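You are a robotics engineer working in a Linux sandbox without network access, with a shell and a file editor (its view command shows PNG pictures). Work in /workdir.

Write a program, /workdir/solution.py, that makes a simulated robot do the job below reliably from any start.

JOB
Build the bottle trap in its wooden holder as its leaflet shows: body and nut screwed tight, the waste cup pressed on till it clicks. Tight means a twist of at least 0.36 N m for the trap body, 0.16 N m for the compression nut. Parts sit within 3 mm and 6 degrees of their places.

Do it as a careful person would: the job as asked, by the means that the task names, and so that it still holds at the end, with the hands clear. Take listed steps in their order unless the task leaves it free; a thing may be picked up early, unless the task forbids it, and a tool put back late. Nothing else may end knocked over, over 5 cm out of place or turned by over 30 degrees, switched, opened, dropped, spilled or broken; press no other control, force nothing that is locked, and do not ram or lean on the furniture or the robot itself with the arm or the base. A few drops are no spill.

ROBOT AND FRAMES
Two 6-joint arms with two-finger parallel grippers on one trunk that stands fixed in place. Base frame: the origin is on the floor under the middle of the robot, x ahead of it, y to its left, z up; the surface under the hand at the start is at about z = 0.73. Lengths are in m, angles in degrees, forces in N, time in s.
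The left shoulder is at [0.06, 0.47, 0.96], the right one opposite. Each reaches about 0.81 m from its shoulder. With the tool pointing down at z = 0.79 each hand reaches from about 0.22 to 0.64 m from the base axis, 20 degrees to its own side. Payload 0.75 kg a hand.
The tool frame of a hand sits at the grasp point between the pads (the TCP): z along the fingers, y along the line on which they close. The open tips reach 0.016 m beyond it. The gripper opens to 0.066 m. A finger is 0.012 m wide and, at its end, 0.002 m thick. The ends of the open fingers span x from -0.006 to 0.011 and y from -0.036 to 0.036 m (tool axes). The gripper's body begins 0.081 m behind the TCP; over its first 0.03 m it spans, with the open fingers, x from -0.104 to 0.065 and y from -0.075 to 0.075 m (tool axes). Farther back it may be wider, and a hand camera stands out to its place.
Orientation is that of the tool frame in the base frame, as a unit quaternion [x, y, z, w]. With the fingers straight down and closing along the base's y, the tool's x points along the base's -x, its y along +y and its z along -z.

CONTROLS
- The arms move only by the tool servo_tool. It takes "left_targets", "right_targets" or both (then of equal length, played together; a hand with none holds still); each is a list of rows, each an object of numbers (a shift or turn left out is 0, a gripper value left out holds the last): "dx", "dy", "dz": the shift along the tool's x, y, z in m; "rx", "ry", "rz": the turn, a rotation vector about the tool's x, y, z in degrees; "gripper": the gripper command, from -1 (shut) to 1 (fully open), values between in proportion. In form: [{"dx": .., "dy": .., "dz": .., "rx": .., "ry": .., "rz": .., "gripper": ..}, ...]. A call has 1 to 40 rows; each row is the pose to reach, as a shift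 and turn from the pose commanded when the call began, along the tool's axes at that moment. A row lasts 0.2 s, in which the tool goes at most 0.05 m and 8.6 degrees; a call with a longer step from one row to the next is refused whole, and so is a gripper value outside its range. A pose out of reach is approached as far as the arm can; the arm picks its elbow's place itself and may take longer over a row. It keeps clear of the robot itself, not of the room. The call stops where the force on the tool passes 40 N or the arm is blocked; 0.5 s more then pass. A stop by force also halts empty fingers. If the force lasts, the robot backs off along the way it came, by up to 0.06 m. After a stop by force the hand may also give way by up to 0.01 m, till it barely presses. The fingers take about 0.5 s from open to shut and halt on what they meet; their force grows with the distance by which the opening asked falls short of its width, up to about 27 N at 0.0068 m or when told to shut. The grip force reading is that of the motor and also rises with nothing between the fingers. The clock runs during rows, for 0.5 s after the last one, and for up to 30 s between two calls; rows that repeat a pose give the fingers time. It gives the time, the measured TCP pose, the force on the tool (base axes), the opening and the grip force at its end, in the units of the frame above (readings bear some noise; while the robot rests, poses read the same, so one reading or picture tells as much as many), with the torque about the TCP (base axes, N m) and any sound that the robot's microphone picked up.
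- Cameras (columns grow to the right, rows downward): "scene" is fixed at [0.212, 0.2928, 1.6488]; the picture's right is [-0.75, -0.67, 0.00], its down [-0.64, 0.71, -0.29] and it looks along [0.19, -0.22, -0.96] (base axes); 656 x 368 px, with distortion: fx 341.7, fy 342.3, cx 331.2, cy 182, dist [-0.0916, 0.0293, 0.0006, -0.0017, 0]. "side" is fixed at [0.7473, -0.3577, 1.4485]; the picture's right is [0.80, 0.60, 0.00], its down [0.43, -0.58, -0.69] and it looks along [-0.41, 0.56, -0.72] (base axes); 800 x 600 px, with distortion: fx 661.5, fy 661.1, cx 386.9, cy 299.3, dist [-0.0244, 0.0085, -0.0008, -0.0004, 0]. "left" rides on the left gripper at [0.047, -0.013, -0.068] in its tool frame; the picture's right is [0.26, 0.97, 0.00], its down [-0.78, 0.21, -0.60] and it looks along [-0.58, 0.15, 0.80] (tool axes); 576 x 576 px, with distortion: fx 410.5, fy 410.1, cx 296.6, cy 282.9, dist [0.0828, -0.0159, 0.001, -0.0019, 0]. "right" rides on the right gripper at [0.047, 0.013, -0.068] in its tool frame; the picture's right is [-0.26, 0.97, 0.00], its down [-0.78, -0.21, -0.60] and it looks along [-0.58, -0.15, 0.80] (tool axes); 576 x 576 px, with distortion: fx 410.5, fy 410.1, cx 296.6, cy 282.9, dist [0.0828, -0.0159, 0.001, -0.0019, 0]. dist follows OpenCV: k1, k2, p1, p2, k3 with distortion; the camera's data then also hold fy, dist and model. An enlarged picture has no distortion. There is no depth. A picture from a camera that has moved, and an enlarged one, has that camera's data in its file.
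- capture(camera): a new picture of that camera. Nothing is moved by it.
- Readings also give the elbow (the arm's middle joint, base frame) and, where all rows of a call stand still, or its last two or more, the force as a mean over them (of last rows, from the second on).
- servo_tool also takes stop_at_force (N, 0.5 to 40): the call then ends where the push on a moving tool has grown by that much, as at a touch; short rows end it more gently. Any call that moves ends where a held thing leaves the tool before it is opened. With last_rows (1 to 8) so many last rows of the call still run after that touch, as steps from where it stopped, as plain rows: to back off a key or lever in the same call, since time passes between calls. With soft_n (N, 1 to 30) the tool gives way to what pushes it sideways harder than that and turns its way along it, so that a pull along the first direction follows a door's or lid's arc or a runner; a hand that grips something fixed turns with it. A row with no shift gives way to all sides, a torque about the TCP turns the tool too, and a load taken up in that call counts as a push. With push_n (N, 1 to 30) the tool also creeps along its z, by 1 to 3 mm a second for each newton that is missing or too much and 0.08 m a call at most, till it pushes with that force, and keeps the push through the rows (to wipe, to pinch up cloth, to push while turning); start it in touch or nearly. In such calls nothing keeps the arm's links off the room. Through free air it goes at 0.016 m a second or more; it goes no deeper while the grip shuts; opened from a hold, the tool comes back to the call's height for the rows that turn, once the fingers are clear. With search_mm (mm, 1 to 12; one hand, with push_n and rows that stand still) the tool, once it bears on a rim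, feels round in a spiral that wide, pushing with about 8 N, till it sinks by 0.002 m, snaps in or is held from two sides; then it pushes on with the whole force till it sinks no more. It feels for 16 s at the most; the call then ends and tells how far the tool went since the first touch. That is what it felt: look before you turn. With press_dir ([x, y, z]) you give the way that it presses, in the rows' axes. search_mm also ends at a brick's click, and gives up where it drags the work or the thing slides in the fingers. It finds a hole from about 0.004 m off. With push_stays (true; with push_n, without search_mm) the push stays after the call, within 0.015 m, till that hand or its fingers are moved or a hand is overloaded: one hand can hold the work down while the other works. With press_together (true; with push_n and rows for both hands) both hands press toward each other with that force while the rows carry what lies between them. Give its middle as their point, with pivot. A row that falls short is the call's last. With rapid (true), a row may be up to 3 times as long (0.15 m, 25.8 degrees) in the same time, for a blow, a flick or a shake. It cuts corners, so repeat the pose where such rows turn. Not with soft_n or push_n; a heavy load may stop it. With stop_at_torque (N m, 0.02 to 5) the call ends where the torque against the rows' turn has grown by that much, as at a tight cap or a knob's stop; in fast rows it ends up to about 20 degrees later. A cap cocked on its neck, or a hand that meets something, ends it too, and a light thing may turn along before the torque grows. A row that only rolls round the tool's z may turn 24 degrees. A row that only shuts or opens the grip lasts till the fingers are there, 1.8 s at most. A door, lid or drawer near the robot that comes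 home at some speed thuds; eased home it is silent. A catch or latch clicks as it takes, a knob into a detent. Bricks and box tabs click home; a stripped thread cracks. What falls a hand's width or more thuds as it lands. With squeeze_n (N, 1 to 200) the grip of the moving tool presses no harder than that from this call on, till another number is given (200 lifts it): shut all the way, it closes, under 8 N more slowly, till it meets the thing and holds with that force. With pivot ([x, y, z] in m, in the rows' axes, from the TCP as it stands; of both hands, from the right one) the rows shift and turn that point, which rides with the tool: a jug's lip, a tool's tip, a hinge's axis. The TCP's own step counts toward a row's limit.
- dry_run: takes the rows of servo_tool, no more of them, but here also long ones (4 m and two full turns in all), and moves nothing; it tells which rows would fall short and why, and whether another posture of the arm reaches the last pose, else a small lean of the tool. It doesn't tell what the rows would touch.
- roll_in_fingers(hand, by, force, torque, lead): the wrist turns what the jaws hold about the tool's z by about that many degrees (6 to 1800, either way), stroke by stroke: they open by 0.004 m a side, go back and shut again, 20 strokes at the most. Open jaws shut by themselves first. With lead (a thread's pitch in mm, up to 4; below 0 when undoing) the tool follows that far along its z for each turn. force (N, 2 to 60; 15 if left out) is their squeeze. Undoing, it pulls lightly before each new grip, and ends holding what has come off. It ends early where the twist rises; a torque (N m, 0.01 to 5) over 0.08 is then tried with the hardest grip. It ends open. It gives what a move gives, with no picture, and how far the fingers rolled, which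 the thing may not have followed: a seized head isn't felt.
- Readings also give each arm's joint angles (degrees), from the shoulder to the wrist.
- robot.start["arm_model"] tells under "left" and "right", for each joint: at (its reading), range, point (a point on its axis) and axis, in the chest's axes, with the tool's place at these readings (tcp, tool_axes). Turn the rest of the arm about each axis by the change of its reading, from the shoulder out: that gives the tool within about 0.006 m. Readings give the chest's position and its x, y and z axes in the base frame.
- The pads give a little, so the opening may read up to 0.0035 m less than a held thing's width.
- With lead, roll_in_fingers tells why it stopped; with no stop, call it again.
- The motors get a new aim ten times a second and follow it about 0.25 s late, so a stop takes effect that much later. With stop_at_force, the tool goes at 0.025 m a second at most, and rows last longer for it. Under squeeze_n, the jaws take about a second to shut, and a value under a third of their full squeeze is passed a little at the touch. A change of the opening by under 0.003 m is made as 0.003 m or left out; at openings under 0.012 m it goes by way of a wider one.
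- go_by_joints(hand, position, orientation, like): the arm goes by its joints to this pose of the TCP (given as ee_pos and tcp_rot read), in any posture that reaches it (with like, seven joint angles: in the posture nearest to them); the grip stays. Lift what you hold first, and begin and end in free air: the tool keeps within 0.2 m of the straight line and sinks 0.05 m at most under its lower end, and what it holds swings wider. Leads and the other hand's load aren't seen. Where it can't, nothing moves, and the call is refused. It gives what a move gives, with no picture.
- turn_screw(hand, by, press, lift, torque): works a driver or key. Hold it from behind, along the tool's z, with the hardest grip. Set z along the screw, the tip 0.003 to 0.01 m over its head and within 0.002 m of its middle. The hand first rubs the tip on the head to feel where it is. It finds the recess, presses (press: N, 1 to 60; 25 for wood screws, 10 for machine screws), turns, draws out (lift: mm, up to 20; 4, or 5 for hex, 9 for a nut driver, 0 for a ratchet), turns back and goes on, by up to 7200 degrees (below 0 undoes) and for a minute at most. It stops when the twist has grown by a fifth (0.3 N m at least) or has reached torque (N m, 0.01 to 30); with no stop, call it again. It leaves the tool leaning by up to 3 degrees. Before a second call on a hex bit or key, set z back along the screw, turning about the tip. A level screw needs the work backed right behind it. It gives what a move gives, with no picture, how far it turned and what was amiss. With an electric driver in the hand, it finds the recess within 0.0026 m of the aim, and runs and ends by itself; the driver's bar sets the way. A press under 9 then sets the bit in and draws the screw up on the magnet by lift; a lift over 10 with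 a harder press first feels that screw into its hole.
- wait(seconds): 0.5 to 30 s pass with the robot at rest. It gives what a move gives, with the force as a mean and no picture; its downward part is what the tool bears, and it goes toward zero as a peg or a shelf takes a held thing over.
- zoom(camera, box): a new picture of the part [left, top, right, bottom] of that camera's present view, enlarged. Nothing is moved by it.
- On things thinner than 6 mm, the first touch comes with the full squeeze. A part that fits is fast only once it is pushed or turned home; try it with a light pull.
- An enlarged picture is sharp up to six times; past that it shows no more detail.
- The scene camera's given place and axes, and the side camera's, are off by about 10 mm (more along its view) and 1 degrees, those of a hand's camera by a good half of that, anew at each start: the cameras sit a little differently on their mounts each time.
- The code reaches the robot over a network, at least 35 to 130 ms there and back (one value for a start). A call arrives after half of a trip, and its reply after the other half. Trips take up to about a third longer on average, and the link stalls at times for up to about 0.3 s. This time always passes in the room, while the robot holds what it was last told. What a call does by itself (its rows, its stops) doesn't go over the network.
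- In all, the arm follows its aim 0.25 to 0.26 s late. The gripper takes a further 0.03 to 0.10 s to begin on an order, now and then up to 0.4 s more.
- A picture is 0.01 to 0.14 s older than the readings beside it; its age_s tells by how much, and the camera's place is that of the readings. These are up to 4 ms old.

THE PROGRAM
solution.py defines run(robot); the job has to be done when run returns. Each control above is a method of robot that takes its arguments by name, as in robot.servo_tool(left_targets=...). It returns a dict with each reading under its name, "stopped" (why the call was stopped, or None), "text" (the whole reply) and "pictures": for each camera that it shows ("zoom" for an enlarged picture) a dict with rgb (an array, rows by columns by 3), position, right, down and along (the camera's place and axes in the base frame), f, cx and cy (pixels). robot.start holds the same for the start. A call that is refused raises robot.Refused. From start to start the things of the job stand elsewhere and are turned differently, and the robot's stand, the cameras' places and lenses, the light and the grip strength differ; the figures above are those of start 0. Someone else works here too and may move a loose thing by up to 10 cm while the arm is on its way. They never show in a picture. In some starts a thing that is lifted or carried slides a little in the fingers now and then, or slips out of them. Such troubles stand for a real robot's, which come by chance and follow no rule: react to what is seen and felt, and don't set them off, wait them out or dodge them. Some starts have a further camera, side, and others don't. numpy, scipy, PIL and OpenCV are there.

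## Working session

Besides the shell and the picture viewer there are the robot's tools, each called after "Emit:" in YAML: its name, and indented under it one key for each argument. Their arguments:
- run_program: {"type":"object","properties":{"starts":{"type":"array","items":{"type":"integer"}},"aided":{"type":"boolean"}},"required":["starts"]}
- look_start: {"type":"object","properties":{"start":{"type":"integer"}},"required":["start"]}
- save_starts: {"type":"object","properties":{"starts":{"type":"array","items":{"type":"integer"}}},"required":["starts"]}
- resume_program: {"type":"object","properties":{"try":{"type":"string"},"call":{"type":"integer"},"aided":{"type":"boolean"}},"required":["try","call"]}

Start 0 reads:
time_s: 0.0
left_ee_pos: [0.3994, 0.3171, 1.0178]
left_tcp_rot: [0.001, 1.0, 0.002, -0.004]
left_wrist_force: [-0.4, 0.6, 1.1]
left_torque: [0.0, -0.03, -0.03]
left_grip_width: 0.0659
left_gripper_force: 0.0
left_joint angles: [24.2, 3.3, 0.0, 94.1, 0.1, 83.2, 24.1]
left_elbow: [0.13, 0.4389, 1.2559]
right_ee_pos: [0.3489, -0.0621, 1.0117]
right_tcp_rot: [-0.001, 1.0, -0.006, -0.003]
right_wrist_force: [-0.2, 0.0, 0.1]
right_torque: [-0.02, 0.02, 0.01]
right_grip_width: 0.0659
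right_gripper_force: 0.0
right_joint angles: [54.7, 30.5, 0.0, 55.0, 0.0, 95.3, 54.6]
right_elbow: [0.1781, -0.3042, 1.188]
chest position: [-0.0, 0.0002, 0.96]
chest axes: [[1.0, 0.0, 0.0], [0.0, 1.0, 0.0], [0.0, 0.0, 1.0]]
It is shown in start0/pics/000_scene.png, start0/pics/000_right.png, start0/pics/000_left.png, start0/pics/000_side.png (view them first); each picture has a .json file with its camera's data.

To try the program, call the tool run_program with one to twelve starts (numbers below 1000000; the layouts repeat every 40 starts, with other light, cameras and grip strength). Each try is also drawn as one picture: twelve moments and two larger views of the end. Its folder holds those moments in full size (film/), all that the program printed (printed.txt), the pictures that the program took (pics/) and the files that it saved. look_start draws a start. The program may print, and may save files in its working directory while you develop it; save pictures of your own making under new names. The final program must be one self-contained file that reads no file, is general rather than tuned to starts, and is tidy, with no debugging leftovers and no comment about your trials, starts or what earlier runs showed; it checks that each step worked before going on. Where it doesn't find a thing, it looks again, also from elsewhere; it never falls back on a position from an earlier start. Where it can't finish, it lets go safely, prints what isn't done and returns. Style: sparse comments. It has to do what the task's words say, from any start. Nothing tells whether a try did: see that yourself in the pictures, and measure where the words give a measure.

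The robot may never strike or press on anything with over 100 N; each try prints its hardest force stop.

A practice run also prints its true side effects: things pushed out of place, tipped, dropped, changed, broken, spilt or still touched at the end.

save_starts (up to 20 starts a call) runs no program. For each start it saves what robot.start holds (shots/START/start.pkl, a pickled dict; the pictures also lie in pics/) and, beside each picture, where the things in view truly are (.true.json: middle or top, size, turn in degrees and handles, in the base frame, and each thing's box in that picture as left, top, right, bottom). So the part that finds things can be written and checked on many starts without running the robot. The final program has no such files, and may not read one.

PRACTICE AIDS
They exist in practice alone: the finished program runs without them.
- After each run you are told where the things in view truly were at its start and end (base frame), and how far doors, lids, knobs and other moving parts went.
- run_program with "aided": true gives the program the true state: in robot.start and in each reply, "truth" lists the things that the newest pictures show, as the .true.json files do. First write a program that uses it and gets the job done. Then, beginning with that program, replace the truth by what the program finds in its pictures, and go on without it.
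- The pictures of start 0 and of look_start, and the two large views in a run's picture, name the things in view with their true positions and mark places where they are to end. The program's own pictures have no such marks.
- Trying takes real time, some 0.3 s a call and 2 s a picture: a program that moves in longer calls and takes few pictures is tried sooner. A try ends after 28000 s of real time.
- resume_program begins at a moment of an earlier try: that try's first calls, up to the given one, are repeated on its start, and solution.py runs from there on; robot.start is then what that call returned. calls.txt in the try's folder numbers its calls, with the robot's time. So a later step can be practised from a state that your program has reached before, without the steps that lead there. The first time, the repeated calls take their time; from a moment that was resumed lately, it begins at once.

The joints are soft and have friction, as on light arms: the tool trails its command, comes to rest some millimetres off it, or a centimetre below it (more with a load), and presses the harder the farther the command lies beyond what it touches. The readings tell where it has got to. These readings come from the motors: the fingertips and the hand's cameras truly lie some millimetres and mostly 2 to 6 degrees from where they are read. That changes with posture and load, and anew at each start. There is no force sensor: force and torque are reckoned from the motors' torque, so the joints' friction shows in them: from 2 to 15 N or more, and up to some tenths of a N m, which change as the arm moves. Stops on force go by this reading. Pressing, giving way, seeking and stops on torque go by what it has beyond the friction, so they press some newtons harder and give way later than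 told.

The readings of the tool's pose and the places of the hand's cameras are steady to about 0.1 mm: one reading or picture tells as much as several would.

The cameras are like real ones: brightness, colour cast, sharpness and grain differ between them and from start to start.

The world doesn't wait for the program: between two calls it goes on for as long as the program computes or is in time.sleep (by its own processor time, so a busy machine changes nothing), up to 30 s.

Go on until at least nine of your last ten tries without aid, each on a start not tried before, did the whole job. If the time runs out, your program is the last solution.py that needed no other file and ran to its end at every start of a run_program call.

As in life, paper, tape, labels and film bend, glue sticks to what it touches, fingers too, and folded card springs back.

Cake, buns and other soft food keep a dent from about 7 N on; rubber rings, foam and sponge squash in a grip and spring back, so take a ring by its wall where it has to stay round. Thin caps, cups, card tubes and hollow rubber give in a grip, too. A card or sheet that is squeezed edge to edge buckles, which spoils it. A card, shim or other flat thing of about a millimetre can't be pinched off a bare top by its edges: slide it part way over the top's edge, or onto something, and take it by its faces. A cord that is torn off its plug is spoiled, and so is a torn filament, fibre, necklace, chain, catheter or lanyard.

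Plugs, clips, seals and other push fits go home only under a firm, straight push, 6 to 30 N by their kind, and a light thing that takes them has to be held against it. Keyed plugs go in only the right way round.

```bash
cd /workdir; ls -laR . | head -60; cat start0/pics/*.json; nproc; free -g; python3 -V; pip list 2>/dev/null
```

```text
.:
total 16
drwxr-xr-x  4 agent agent 4096 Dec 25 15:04 .
drwxr-xr-x 22 root  root  4096 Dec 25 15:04 ..
drwxr-xr-x  2 agent agent 4096 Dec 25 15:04 pics
drwxr-xr-x  3 agent agent 4096 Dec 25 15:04 start0

./pics:
total 8
drwxr-xr-x 2 agent agent 4096 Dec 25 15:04 .
drwxr-xr-x 4 agent agent 4096 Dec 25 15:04 ..

./start0:
total 12
drwxr-xr-x 3 agent agent 4096 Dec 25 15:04 .
drwxr-xr-x 4 agent agent 4096 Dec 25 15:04 ..
drwxr-xr-x 2 agent agent 4096 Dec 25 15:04 pics

./start0/pics:
total 1788
drwxr-xr-x 2 agent agent   4096 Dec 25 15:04 .
drwxr-xr-x 3 agent agent   4096 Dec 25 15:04 ..
-rw-r--r-- 1 agent agent    273 Jan  1  1970 000_left.json
-rw-r--r-- 1 agent agent 435401 Jan  1  1970 000_left.png
-rw-r--r-- 1 agent agent    279 Jan  1  1970 000_right.json
-rw-r--r-- 1 agent agent 412224 Jan  1  1970 000_right.png
-rw-r--r-- 1 agent agent    277 Jan  1  1970 000_scene.json
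-rw-r--r-- 1 agent agent 332015 Jan  1  1970 000_scene.png
-rw-r--r-- 1 agent agent    275 Jan  1  1970 000_side.json
-rw-r--r-- 1 agent agent 615991 Jan  1  1970 000_side.png
{"position": [0.3509, 0.3039, 1.0862], "right": [-0.254, 0.9672, 0.0063], "down": [0.7812, 0.2013, 0.591], "along": [0.5703, 0.155, -0.8067], "f": 410.5, "cx": 296.6, "cy": 282.9, "fy": 410.1, "dist": [0.0828, -0.0159, 0.001, -0.0019, 0], "model": "radial", "age_s": 0.039}{"position": [0.3021, -0.0495, 1.0801], "right": [0.2551, 0.9668, -0.0117], "down": [0.7799, -0.1988, 0.5935], "along": [0.5715, -0.1605, -0.8048], "f": 410.5, "cx": 296.6, "cy": 282.9, "fy": 410.1, "dist": [0.0828, -0.0159, 0.001, -0.0019, 0], "model": "radial", "age_s": 0.028}{"position": [0.212, 0.2928, 1.6488], "right": [-0.7453, -0.6668, 0.0], "down": [-0.6377, 0.7128, -0.2919], "along": [0.1946, -0.2175, -0.9564], "f": 341.7, "cx": 331.2, "cy": 182.0, "fy": 342.3, "dist": [-0.0916, 0.0293, 0.0006, -0.0017, 0], "model": "radial", "age_s": 0.025}{"position": [0.7473, -0.3577, 1.4485], "right": [0.8024, 0.5968, 0.0], "down": [0.4297, -0.5778, -0.694], "along": [-0.4141, 0.5569, -0.72], "f": 661.5, "cx": 386.9, "cy": 299.3, "fy": 661.1, "dist": [-0.0244, 0.0085, -0.0008, -0.0004, 0], "model": "radial", "age_s": 0.036}2
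               total        used        free      shared  buff/cache   available
Mem:               3           0           3           0           0           3
Swap:              0           0           0
Python 3.13.15
```

View /workdir/start0/pics/000_scene.png

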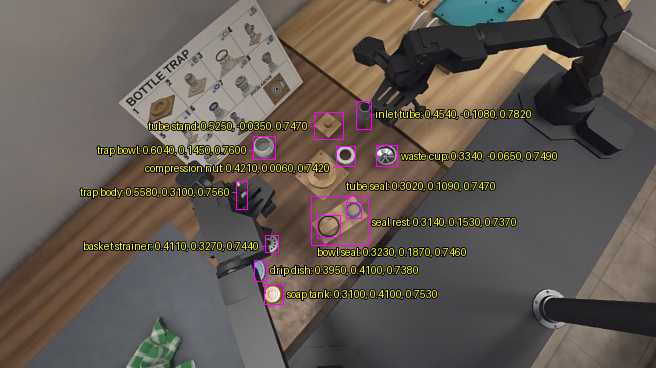

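View /workdir/start0/pics/000_side.png

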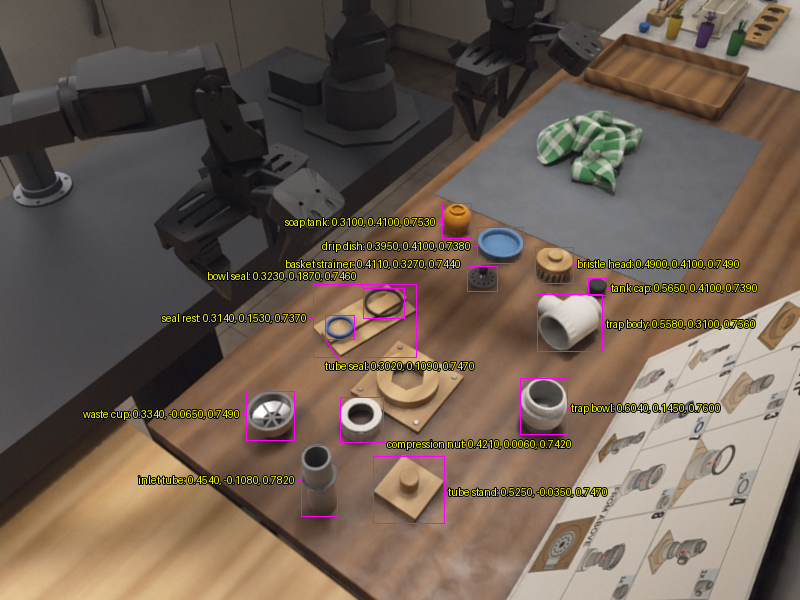

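View /workdir/start0/pics/000_left.png

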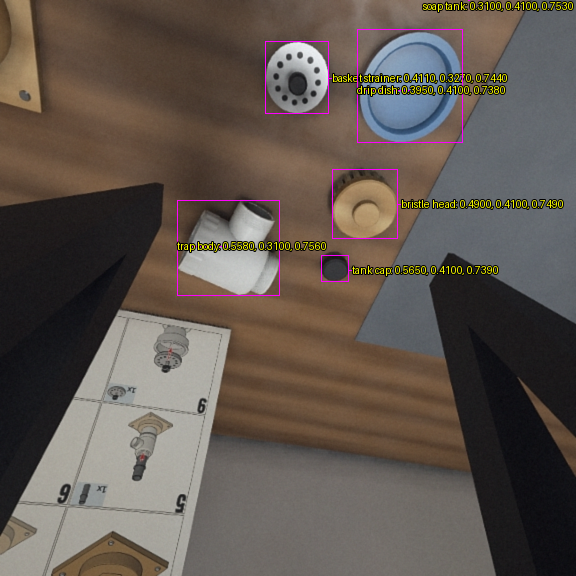

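View /workdir/start0/pics/000_right.png

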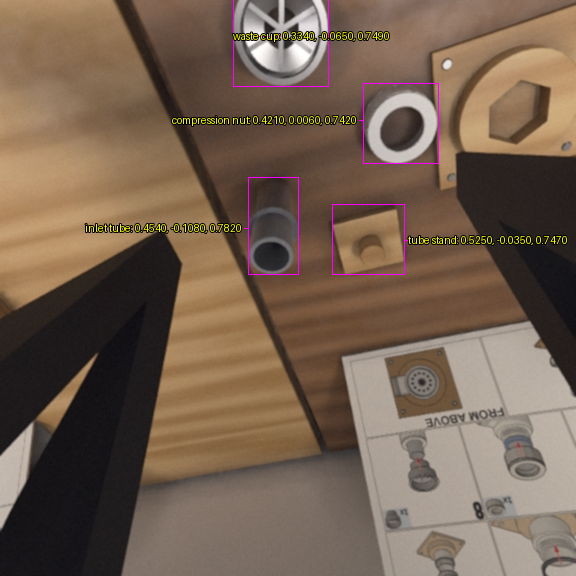

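```bash
cd /workdir; cat > solution.py <<'EOF'
import numpy as np, pickle
def run(robot):
    s = robot.start
    for k,v in s.items():
        if k!='pictures': print(k, ':', v)
    print([m for m in dir(robot) if not m.startswith('_')])
    r = robot.zoom(camera='scene', box=[110,0,310,180])
    print(r['text'])
    for k,v in r['pictures'].items():
        print(k, {a:(b if a!='rgb' else b.shape) for a,b in v.items()})
    r = robot.zoom(camera='scene', box=[115,60,215,170])
    r = robot.zoom(camera='scene', box=[160,20,260,130])
    r = robot.zoom(camera='scene', box=[205,0,305,110])
    r = robot.zoom(camera='scene', box=[220,90,420,260])
    r = robot.zoom(camera='side', box=[500,300,800,600])
    r = robot.zoom(camera='side', box=[240,270,480,530])
    r = robot.zoom(camera='side', box=[440,200,640,440])
    r = robot.zoom(camera='left', box=[0,300,260,576])
    r = robot.zoom(camera='right', box=[330,310,576,576])
EOF
```

```text
(no output)
```

Emit:
run_program:
  starts: [0]
  aided: true

```text
start 0: the program ran to its end; ended at 1 s after 10 calls; force stops 0; side effects: none; picture: runs/001_start0/film.png
truly, at the start (base frame, m): trap bowl middle [0.604, 0.145, 0.76], turned -52.0 degrees; bowl seal middle [0.323, 0.187, 0.746], turned -105.0 degrees; inlet tube middle [0.454, -0.108, 0.782], turned 43.0 degrees; tube seal middle [0.302, 0.109, 0.747], turned -105.0 degrees; basket strainer middle [0.411, 0.327, 0.744], turned 158.0 degrees; trap body middle [0.558, 0.31, 0.756], turned 165.0 degrees; compression nut middle [0.421, 0.006, 0.742], turned 73.0 degrees; waste cup middle [0.334, -0.065, 0.749], turned 102.0 degrees; soap tank middle [0.31, 0.41, 0.753], turned -90.0 degrees; drip dish middle [0.395, 0.41, 0.738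], turned -90.0 degrees; bristle head middle [0.49, 0.41, 0.749], turned -90.0 degrees; tube stand middle [0.525, -0.035, 0.747], turned -90.0 degrees; tank cap middle [0.565, 0.41, 0.739], turned -90.0 degrees; seal rest middle [0.314, 0.153, 0.737], turned -15.0 degrees
truly, at the end (base frame, m): trap bowl middle [0.604, 0.145, 0.76], turned -52.0 degrees; bowl seal middle [0.323, 0.187, 0.746], turned -105.0 degrees; inlet tube middle [0.454, -0.108, 0.782], turned 43.0 degrees; tube seal middle [0.302, 0.109, 0.747], turned -105.0 degrees; basket strainer middle [0.411, 0.327, 0.744], turned 158.0 degrees; trap body middle [0.558, 0.31, 0.756], turned 165.0 degrees; compression nut middle [0.421, 0.006, 0.742], turned 73.0 degrees; waste cup middle [0.334, -0.065, 0.749], turned 102.0 degrees; soap tank middle [0.31, 0.41, 0.753], turned -90.0 degrees; drip dish middle [0.395, 0.41, 0.738], turned -90.0 degrees; bristle head middle [0.49, 0.41, 0.749], turned -90.0 degrees; tube stand middle [0.525, -0.035, 0.747], turned -90.0 degrees; tank cap middle [0.565, 0.41, 0.739], turned -90.0 degrees; seal rest middle [0.314, 0.153, 0.737], turned -15.0 degrees
t_top_z': [0.73, 0.776]}, {'name': 'drip dish', 'centre': [0.395, 0.41, 0.738], 'size': [0.074, 0.074, 0.016], 'yaw': -90.0, 'tilt': 0, 'foot_top_z': [0.73, 0.746]}, {'name': 'bristle head', 'centre': [0.49, 0.41, 0.749], 'size': [0.056, 0.056, 0.039], 'yaw': -90.0, 'tilt': 0, 'foot_top_z': [0.73, 0.769]}, {'name': 'tube stand', 'centre': [0.525, -0.035, 0.747], 'size': [0.06, 0.06, 0.034], 'yaw': -90.0, 'tilt': 0, 'foot_top_z': [0.73, 0.764]}, {'name': 'tank cap', 'centre': [0.565, 0.41, 0.739], 'size': [0.027, 0.027, 0.018], 'yaw': -90.0, 'tilt': 0, 'foot_top_z': [0.73, 0.748]}, {'name': 'seal rest', 'centre':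 [0.314, 0.153, 0.737], 'size': [0.07, 0.14, 0.014], 'yaw': -15.0, 'tilt': 0, 'foot_top_z': [0.73, 0.744]}]
arm_model : {'left': {'at': [24.22, 3.31, 0.0, 94.12, 0.07, 83.16, 24.1], 'range': [[-175.0, 175.0], [-104.0, 70.0], [0.0, 0.0], [2.0, 178.0], [-175.0, 175.0], [-105.0, 126.0], [-175.0, 175.0]], 'point': [[0.06, 0.47, -0.0481], [0.06, 0.47, 0.0], [0.06, 0.47, 0.0], [0.13, 0.4385, 0.2961], [0.3109, 0.3572, 0.2702], [0.4013, 0.3165, 0.2573], [0.4003, 0.3168, 0.1526]], 'axis': [[0.0, 0.0, -1.0], [0.4102, 0.912, 0.0], [0.0, 0.0, 0.0], [0.4102, 0.912, 0.0], [-0.9043, 0.4068, 0.1292], [0.4101, 0.9121, -0.0013], [0.0098, -0.003, 0.9999]], 'slides': [False, False, False, False, False, False, False], 'tcp': [0.3994, 0.3171, 0.0576], 'tool_axes': [[-1.0, 0.0011, 0.009], [0.0011, 1.0, 0.003], [-0.009, 0.003, -1.0]]}, 'right': {'at': [54.72, 30.51, 0.0, 55.04, 0.0, 95.26, 54.58], 'range': [[-175.0, 175.0], [-104.0, 70.0], [0.0, 0.0], [2.0, 178.0], [-175.0, 175.0], [-105.0, 126.0], [-175.0, 175.0]], 'point': [[0.06, -0.47, -0.048], [0.06, -0.47, 0.0], [0.06, -0.47, 0.0], [0.1776, -0.3038, 0.2282], [0.2928, -0.141, 0.2437], [0.3504, -0.0596, 0.2515], [0.3495, -0.0608, 0.1468]], 'axis': [[0.0, 0.0, 1.0], [-0.8163, 0.5776, 0.0], [0.0, 0.0, 0.0], [-0.8163, 0.5776, 0.0], [0.5758, 0.8139, 0.0776], [-0.8163, 0.5776, 0.0], [-0.0081, -0.0116, -0.9999]], 'slides': [False, False, False, False, False, False, False], 'tcp': [0.3488, -0.0619, 0.0518], 'tool_axes': [[-1.0, -0.0016, 0.0074], [-0.0017, 0.9999, -0.0116], [-0.0074, -0.0116, -0.9999]]}}
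['Refused', 'start']
1.97 times; it has an f, cx and cy of its own
zoom {'position': array([0.212 , 0.2928, 1.6488]), 'right': array([-0.7453, -0.6668,  0.    ]), 'down': array([-0.6377,  0.7128, -0.2919]), 'along': array([ 0.1946, -0.2175, -0.9564]), 'f': 671.5, 'cx': 577.5, 'cy': 376.9, 'age_s': 0.038, 'rgb': (373, 656, 3)}
```

Emit:
save_starts:
  starts: [0,1,2,3,4,5,6,7,8,9,10,11,12,13,14,15,16,17,18,19]

```text
shots/0: start.pkl, pics/000_scene.true.json, pics/000_right.true.json, pics/000_left.true.json, pics/000_side.true.json
shots/1: start.pkl, pics/000_scene.true.json, pics/000_right.true.json, pics/000_left.true.json, pics/000_side.true.json
shots/2: start.pkl, pics/000_scene.true.json, pics/000_right.true.json, pics/000_left.true.json, pics/000_side.true.json
shots/3: start.pkl, pics/000_scene.true.json, pics/000_right.true.json, pics/000_left.true.json, pics/000_side.true.json
shots/4: start.pkl, pics/000_scene.true.json, pics/000_right.true.json, pics/000_left.true.json, pics/000_side.true.json
shots/5: start.pkl, pics/000_scene.true.json, pics/000_right.true.json, pics/000_left.true.json, pics/000_side.true.json
shots/6: start.pkl, pics/000_scene.true.json, pics/000_right.true.json, pics/000_left.true.json, pics/000_side.true.json
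shots/7: start.pkl, pics/000_scene.true.json, pics/000_right.true.json, pics/000_left.true.json, pics/000_side.true.json
shots/8: start.pkl, pics/000_scene.true.json, pics/000_right.true.json, pics/000_left.true.json, pics/000_side.true.json
shots/9: start.pkl, pics/000_scene.true.json, pics/000_right.true.json, pics/000_left.true.json, pics/000_side.true.json
shots/10: start.pkl, pics/000_scene.true.json, pics/000_right.true.json, pics/000_left.true.json, pics/000_side.true.json
shots/11: start.pkl, pics/000_scene.true.json, pics/000_right.true.json, pics/000_left.true.json, pics/000_side.true.json
shots/12: start.pkl, pics/000_scene.true.json, pics/000_right.true.json, pics/000_left.true.json, pics/000_side.true.json
shots/13: start.pkl, pics/000_scene.true.json, pics/000_right.true.json, pics/000_left.true.json, pics/000_side.true.json
shots/14: start.pkl, pics/000_scene.true.json, pics/000_right.true.json, pics/000_left.true.json, pics/000_side.true.json
shots/15: start.pkl, pics/000_scene.true.json, pics/000_right.true.json, pics/000_left.true.json, pics/000_side.true.json
shots/16: start.pkl, pics/000_scene.true.json, pics/000_right.true.json, pics/000_left.true.json, pics/000_side.true.json
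shots/17: start.pkl, pics/000_scene.true.json, pics/000_right.true.json, pics/000_left.true.json, pics/000_side.true.json
shots/18: start.pkl, pics/000_scene.true.json, pics/000_right.true.json, pics/000_left.true.json, pics/000_side.true.json
shots/19: start.pkl, pics/000_scene.true.json, pics/000_right.true.json, pics/000_left.true.json, pics/000_side.true.json
```

```bash
cd /workdir; ls -R runs/001_start0 | head -60; cat runs/001_start0/printed.txt | cut -c1-3500; cat runs/001_start0/calls.txt; ls -R shots/0; cat shots/0/pics/000_scene.true.json
```

```text
runs/001_start0:
calls.txt
film
film.png
pics
printed.txt
solution.py

runs/001_start0/film:
00_0s.png
01_0s.png
02_0s.png
03_0s.png
04_0s.png
05_0s.png
06_1s.png
07_1s.png
08_1s.png
09_1s.png
10_1s.png
11_1s.png

runs/001_start0/pics:
000_left.json
000_left.png
000_right.json
000_right.png
000_scene.json
000_scene.png
000_side.json
000_side.png
001_zoom.json
001_zoom.png
002_zoom.json
002_zoom.png
003_zoom.json
003_zoom.png
004_zoom.json
004_zoom.png
005_zoom.json
005_zoom.png
006_zoom.json
006_zoom.png
007_zoom.json
007_zoom.png
008_zoom.json
008_zoom.png
009_zoom.json
009_zoom.png
010_zoom.json
010_zoom.png
stopped : None
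text : time_s: 0.0
left_ee_pos: [0.3994, 0.3171, 1.0178]
left_tcp_rot: [0.001, 1.0, 0.002, -0.004]
left_wrist_force: [-0.4, 0.6, 1.1]
left_torque: [0.0, -0.03, -0.03]
left_grip_width: 0.0659
left_gripper_force: 0.0
left_joint angles: [24.2, 3.3, 0.0, 94.1, 0.1, 83.2, 24.1]
left_elbow: [0.13, 0.4389, 1.2559]
right_ee_pos: [0.3489, -0.0621, 1.0117]
right_tcp_rot: [-0.001, 1.0, -0.006, -0.003]
right_wrist_force: [-0.2, 0.0, 0.1]
right_torque: [-0.02, 0.02, 0.01]
right_grip_width: 0.0659
right_gripper_force: 0.0
right_joint angles: [54.7, 30.5, 0.0, 55.0, 0.0, 95.3, 54.6]
right_elbow: [0.1781, -0.3042, 1.188]
chest position: [-0.0, 0.0002, 0.96]
chest axes: [[1.0, 0.0, 0.0], [0.0, 1.0, 0.0], [0.0, 0.0, 1.0]]
time_s : 0.0
left_ee_pos : [0.3994, 0.3171, 1.0178]
left_tcp_rot : [0.001, 1.0, 0.002, -0.004]
left_wrist_force : [-0.4, 0.6, 1.1]
left_torque : [0.0, -0.03, -0.03]
left_grip_width : 0.0659
left_gripper_force : 0.0
left_joint angles : [24.2, 3.3, 0.0, 94.1, 0.1, 83.2, 24.1]
left_elbow : [0.13, 0.4389, 1.2559]
right_ee_pos : [0.3489, -0.0621, 1.0117]
right_tcp_rot : [-0.001, 1.0, -0.006, -0.003]
right_wrist_force : [-0.2, 0.0, 0.1]
right_torque : [-0.02, 0.02, 0.01]
right_grip_width : 0.0659
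right_gripper_force : 0.0
right_joint angles : [54.7, 30.5, 0.0, 55.0, 0.0, 95.3, 54.6]
right_elbow : [0.1781, -0.3042, 1.188]
chest position : [-0.0, 0.0002, 0.96]
chest axes : [[1.0, 0.0, 0.0], [0.0, 1.0, 0.0], [0.0, 0.0, 1.0]]
truth : [{'name': 'trap bowl', 'centre': [0.604, 0.145, 0.76], 'size': [0.058, 0.058, 0.06], 'yaw': -52.0, 'tilt': 0, 'foot_top_z': [0.73, 0.79]}, {'name': 'bowl seal', 'centre': [0.323, 0.187, 0.746], 'size': [0.059, 0.059, 0.004], 'yaw': -105.0, 'tilt': 0, 'foot_top_z': [0.744, 0.748]}, {'name': 'inlet tube', 'centre': [0.454, -0.108, 0.782], 'size': [0.04, 0.04, 0.105], 'yaw': 43.0, 'tilt': 0, 'foot_top_z': [0.73, 0.835]}, {'name': 'tube seal', 'centre': [0.302, 0.109, 0.747], 'size': [0.041, 0.041, 0.006], 'yaw': -105.0, 'tilt': 0, 'foot_top_z': [0.744, 0.75]}, {'name': 'basket strainer', 'centre': [0.411, 0.327, 0.744], 'size': [0.047, 0.047, 0.029], 'yaw': 158.0, 'tilt': 0, 'foot_top_z': [0.73, 0.759]}, {'name': 'trap body', 'centre': [0.558, 0.31, 0.756], 'size': [0.081, 0.058, 0.08], 'yaw': 165.0, 'tilt': 90, 'foot_top_z': [0.72, 0.793]}, {'name': 'compression nut', 'centre': [0.421, 0.006, 0.742], 'size': [0.054, 0.054, 0.024], 'yaw': 73.0, 'tilt': 0, 'foot_top_z': [0.73, 0.754]}, {'name': 'waste cup', 'centre': [0.334, -0.065, 0.749], 'size': [0.06, 0.06, 0.039], 'yaw': 102.0, 'tilt': 0, 'foot_top_z': [0.73, 0.769]}, {'name': 'soap tank', 'centre': [0.31, 0.41, 0.753], 'size': [0.047, 0.047, 0.046], 'yaw': -90.0, 'tilt': 0, 'foot_top_z': [0.73, 0.776]}, {'name': 'drip dish', 'centre': [0.395, 0.41, 0.738], 'size': [0.074, 0.074, 0.016], 'yaw': -90.0, 'tilt': 0, 'foot_top_z': [0.73, 0.746]}, {'name': 'bristle head', 'centre': [0.49, 0.41, 0.749], 'size': [0.056, 0.056, 0.039], 'yaw': -90.0, 'tilt': 0, 'foot_top_z': [0.73, 0.769]}, {'name':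 'tube stand', 'centre': [0.525, -0.035, 0.747], 'size': [0.06, 0.06, 0.034], 'yaw': -90.0, 'tilt': 0, 'foot_top_z': [0.73, 0.764]}, {'name': 'tank cap', 'centre': [0.565, 0.41, 0.739], 'size': [0.027, 0.027, 0.018], 'yaw': -90.0, 'tilt': 0, 'foot_top_z': [0.73, 0.748]}, {'name': 'seal rest', 'centre': [0.314, 0.153, 0.737], 'size': [0.07, 0.14, 0.014], 'yaw': -15.0, 'tilt': 0, 'foot_top_z': [0.73, 0.744]}]
arm_model : {'left': {'at': [24.22, 3.31, 0.0, 94.12, 0.07, 83.16, 24.1], 'range': [[-175.0, 175.0], [-104.0, 70.0], [0.0, 0.0], [2.0, 178.0], [-175.0, 175.0], [-105.0, 126.0], [-175.0, 175.0]], 'point': [[0.06, 0.47, -0.0481], [0.06, 0.47, 0.0], [0.06, 0.47, 0.0], [0.13, 0.4385, 0.2961], [0.3109, 0.3572, 0.2702], [0.4013, 0.3165, 0.2573], [0.4003, 0.3168, 0.1526]], 'axis': [[0.0, 0.0, -1.0], [0.4102, 0.912, 0.0], [0.0, 0.0, 0.0], [0.4102, 0.912, 0.0], [-0.9043, 0.4068, 0.1292], [0.4101, 0.9121, -0.0013], [0.0098, -0.003, 0.9999]], 'slides': [False, False, False, False, False, False, False], 'tcp': [0.3994, 0.3171, 0.0576], 'tool_axes': [[-1.0, 0.0011, 0.009], [0.0011, 1.0, 0.003], [-0.009, 0.003, -1.0]]}, 'right': {'at': [54.72, 30.51, 0.0, 55.04, 0.0, 95.26, 54.58], 'range': [[-175.0, 175.0], [-104.0, 70.0], [0.0, 0.0], [2.0, 178.0], [-175.0, 175.0], [-105.0, 126.0], [-175.0, 175.0]], 'point': [[0.06, -0.47, -0.048], [0.06, -0.47, 0.0], [0.06, -0.47, 0.0], [0.1776, -0.3038, 0.2282], [0.2928, -0.141, 0.2437], [0.3504, -0.0596, 0.2515], [0.3495, -0.0608, 0.1468]], 'axis': [[0.0, 0.0, 1.0], [-0.8163, 0.5776, 0.0], [0.0, 0.0, 0.0], [-0.8163, 0.5776, 0.0], [0.5758, 0.8139, 0.0776], [-0.8163, 0.5776, 0.0], [-0.0081, -0.0116, -0.9999]], 'slides': [False, False, False, False, False, False, False], 'tcp': [0.3488, -0.0619, 0.0518], 'tool_axes': [[-1.0, -0.0016, 0.0074], [-0.0017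, 0.9999, -0.0116], [-0.0074, -0.0116, -0.9999]]}}
['Refused', 'start']
1.97 times; it has an f, cx and cy of its own
zoom {'position': array([0.212 , 0.2928, 1.6488]), 'right': array([-0.7453, -0.6668,  0.    ]), 'down': array([-0.6377,  0.7128, -0.2919]), 'along': array([ 0.1946, -0.2175, -0.9564]), 'f': 671.5, 'cx': 577.5, 'cy': 376.9, 'age_s': 0.038, 'rgb': (373, 656, 3)}
1 0.1 s zoom
2 0.1 s zoom
3 0.2 s zoom
4 0.2 s zoom
5 0.3 s zoom
6 0.3 s zoom
7 0.4 s zoom
8 0.5 s zoom
9 0.5 s zoom
10 0.6 s zoom
shots/0:
pics
start.pkl

shots/0/pics:
000_left.json
000_left.png
000_left.true.json
000_right.json
000_right.png
000_right.true.json
000_scene.json
000_scene.png
000_scene.true.json
000_side.json
000_side.png
000_side.true.json
{"time_s": 0.0, "things": [{"name": "trap bowl", "centre": [0.604, 0.145, 0.76], "size": [0.058, 0.058, 0.06], "yaw": -52.0, "tilt": 0, "foot_top_z": [0.73, 0.79], "box": [253, 136, 275, 159]}, {"name": "bowl seal", "centre": [0.323, 0.187, 0.746], "size": [0.059, 0.059, 0.004], "yaw": -105.0, "tilt": 0, "foot_top_z": [0.744, 0.748], "box": [317, 215, 340, 237]}, {"name": "inlet tube", "centre": [0.454, -0.108, 0.782], "size": [0.04, 0.04, 0.105], "yaw": 43.0, "tilt": 0, "foot_top_z": [0.73, 0.835], "box": [356, 101, 371, 129]}, {"name": "tube seal", "centre": [0.302, 0.109, 0.747], "size": [0.041, 0.041, 0.006], "yaw": -105.0, "tilt": 0, "foot_top_z": [0.744, 0.75], "box": [346, 202, 361, 218]}, {"name": "basket strainer", "centre": [0.411, 0.327, 0.744], "size": [0.047, 0.047, 0.029], "yaw": 158.0, "tilt": 0, "foot_top_z": [0.73, 0.759], "box": [265, 235, 278, 252]}, {"name": "trap body", "centre": [0.558, 0.31, 0.756], "size": [0.081, 0.058, 0.08], "yaw": 165.0, "tilt": 90, "foot_top_z": [0.72, 0.793], "box": [236, 181, 247, 209]}, {"name": "compression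 nut", "centre": [0.421, 0.006, 0.742], "size": [0.054, 0.054, 0.024], "yaw": 73.0, "tilt": 0, "foot_top_z": [0.73, 0.754], "box": [336, 146, 355, 166]}, {"name": "waste cup", "centre": [0.334, -0.065, 0.749], "size": [0.06, 0.06, 0.039], "yaw": 102.0, "tilt": 0, "foot_top_z": [0.73, 0.769], "box": [376, 145, 397, 166]}, {"name": "soap tank", "centre": [0.31, 0.41, 0.753], "size": [0.047, 0.047, 0.046], "yaw": -90.0, "tilt": 0, "foot_top_z": [0.73, 0.776], "box": [264, 284, 283, 304]}, {"name": "drip dish", "centre": [0.395, 0.41, 0.738], "size": [0.074, 0.074, 0.016], "yaw": -90.0, "tilt": 0, "foot_top_z": [0.73, 0.746], "box": [254, 260, 266, 281]}, {"name": "bristle head", "centre": [0.49, 0.41, 0.749], "size": [0.056, 0.056, 0.039], "yaw": -90.0, "tilt": 0, "foot_top_z": [0.73, 0.769]}, {"name": "tube stand", "centre": [0.525, -0.035, 0.747], "size": [0.06, 0.06, 0.034], "yaw": -90.0, "tilt": 0, "foot_top_z": [0.73, 0.764], "box": [314, 112, 343, 139]}, {"name": "tank cap", "centre": [0.565, 0.41, 0.739], "size": [0.027, 0.027, 0.018], "yaw": -90.0, "tilt": 0, "foot_top_z": [0.73, 0.748]}, {"name": "seal rest", "centre": [0.314, 0.153, 0.737], "size": [0.07, 0.14, 0.014], "yaw": -15.0, "tilt": 0, "foot_top_z": [0.73, 0.744], "box": [311, 196, 368, 245]}]}
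```

View /workdir/runs/001_start0/film.png

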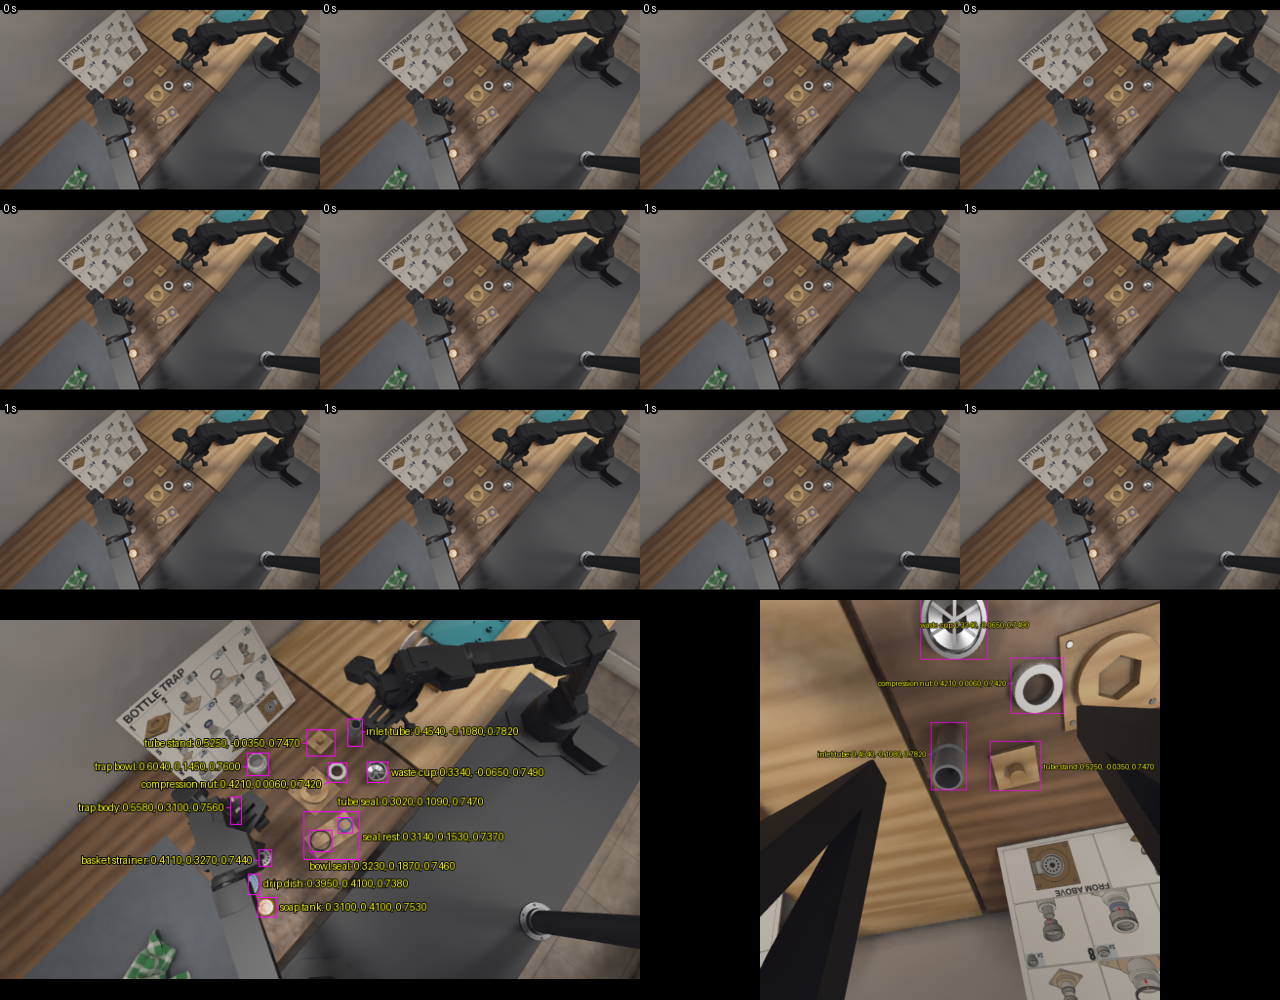

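```bash
cd /workdir; mkdir -p v; cat > rect.py <<'EOF'
import cv2, numpy as np
for i in range(1,11):
    im=cv2.imread(f'runs/001_start0/pics/{i:03d}_zoom.png'); print(i,im.shape)
ims=[cv2.imread(f'runs/001_start0/pics/{i:03d}_zoom.png') for i in (1,2,3,4)]
h=max(i.shape[0] for i in ims); w=max(i.shape[1] for i in ims)
o=np.zeros((2*h,2*w,3),np.uint8)
for k,im in enumerate(ims): o[(k//2)*h:(k//2)*h+im.shape[0],(k%2)*w:(k%2)*w+im.shape[1]]=im
cv2.imwrite('v/a.png',o)
EOF
python3 rect.py
```

```text
1 (373, 656, 3)
2 (373, 656, 3)
3 (373, 656, 3)
4 (373, 656, 3)
5 (373, 656, 3)
6 (602, 800, 3)
7 (602, 800, 3)
8 (602, 800, 3)
9 (576, 576, 3)
10 (576, 576, 3)
```

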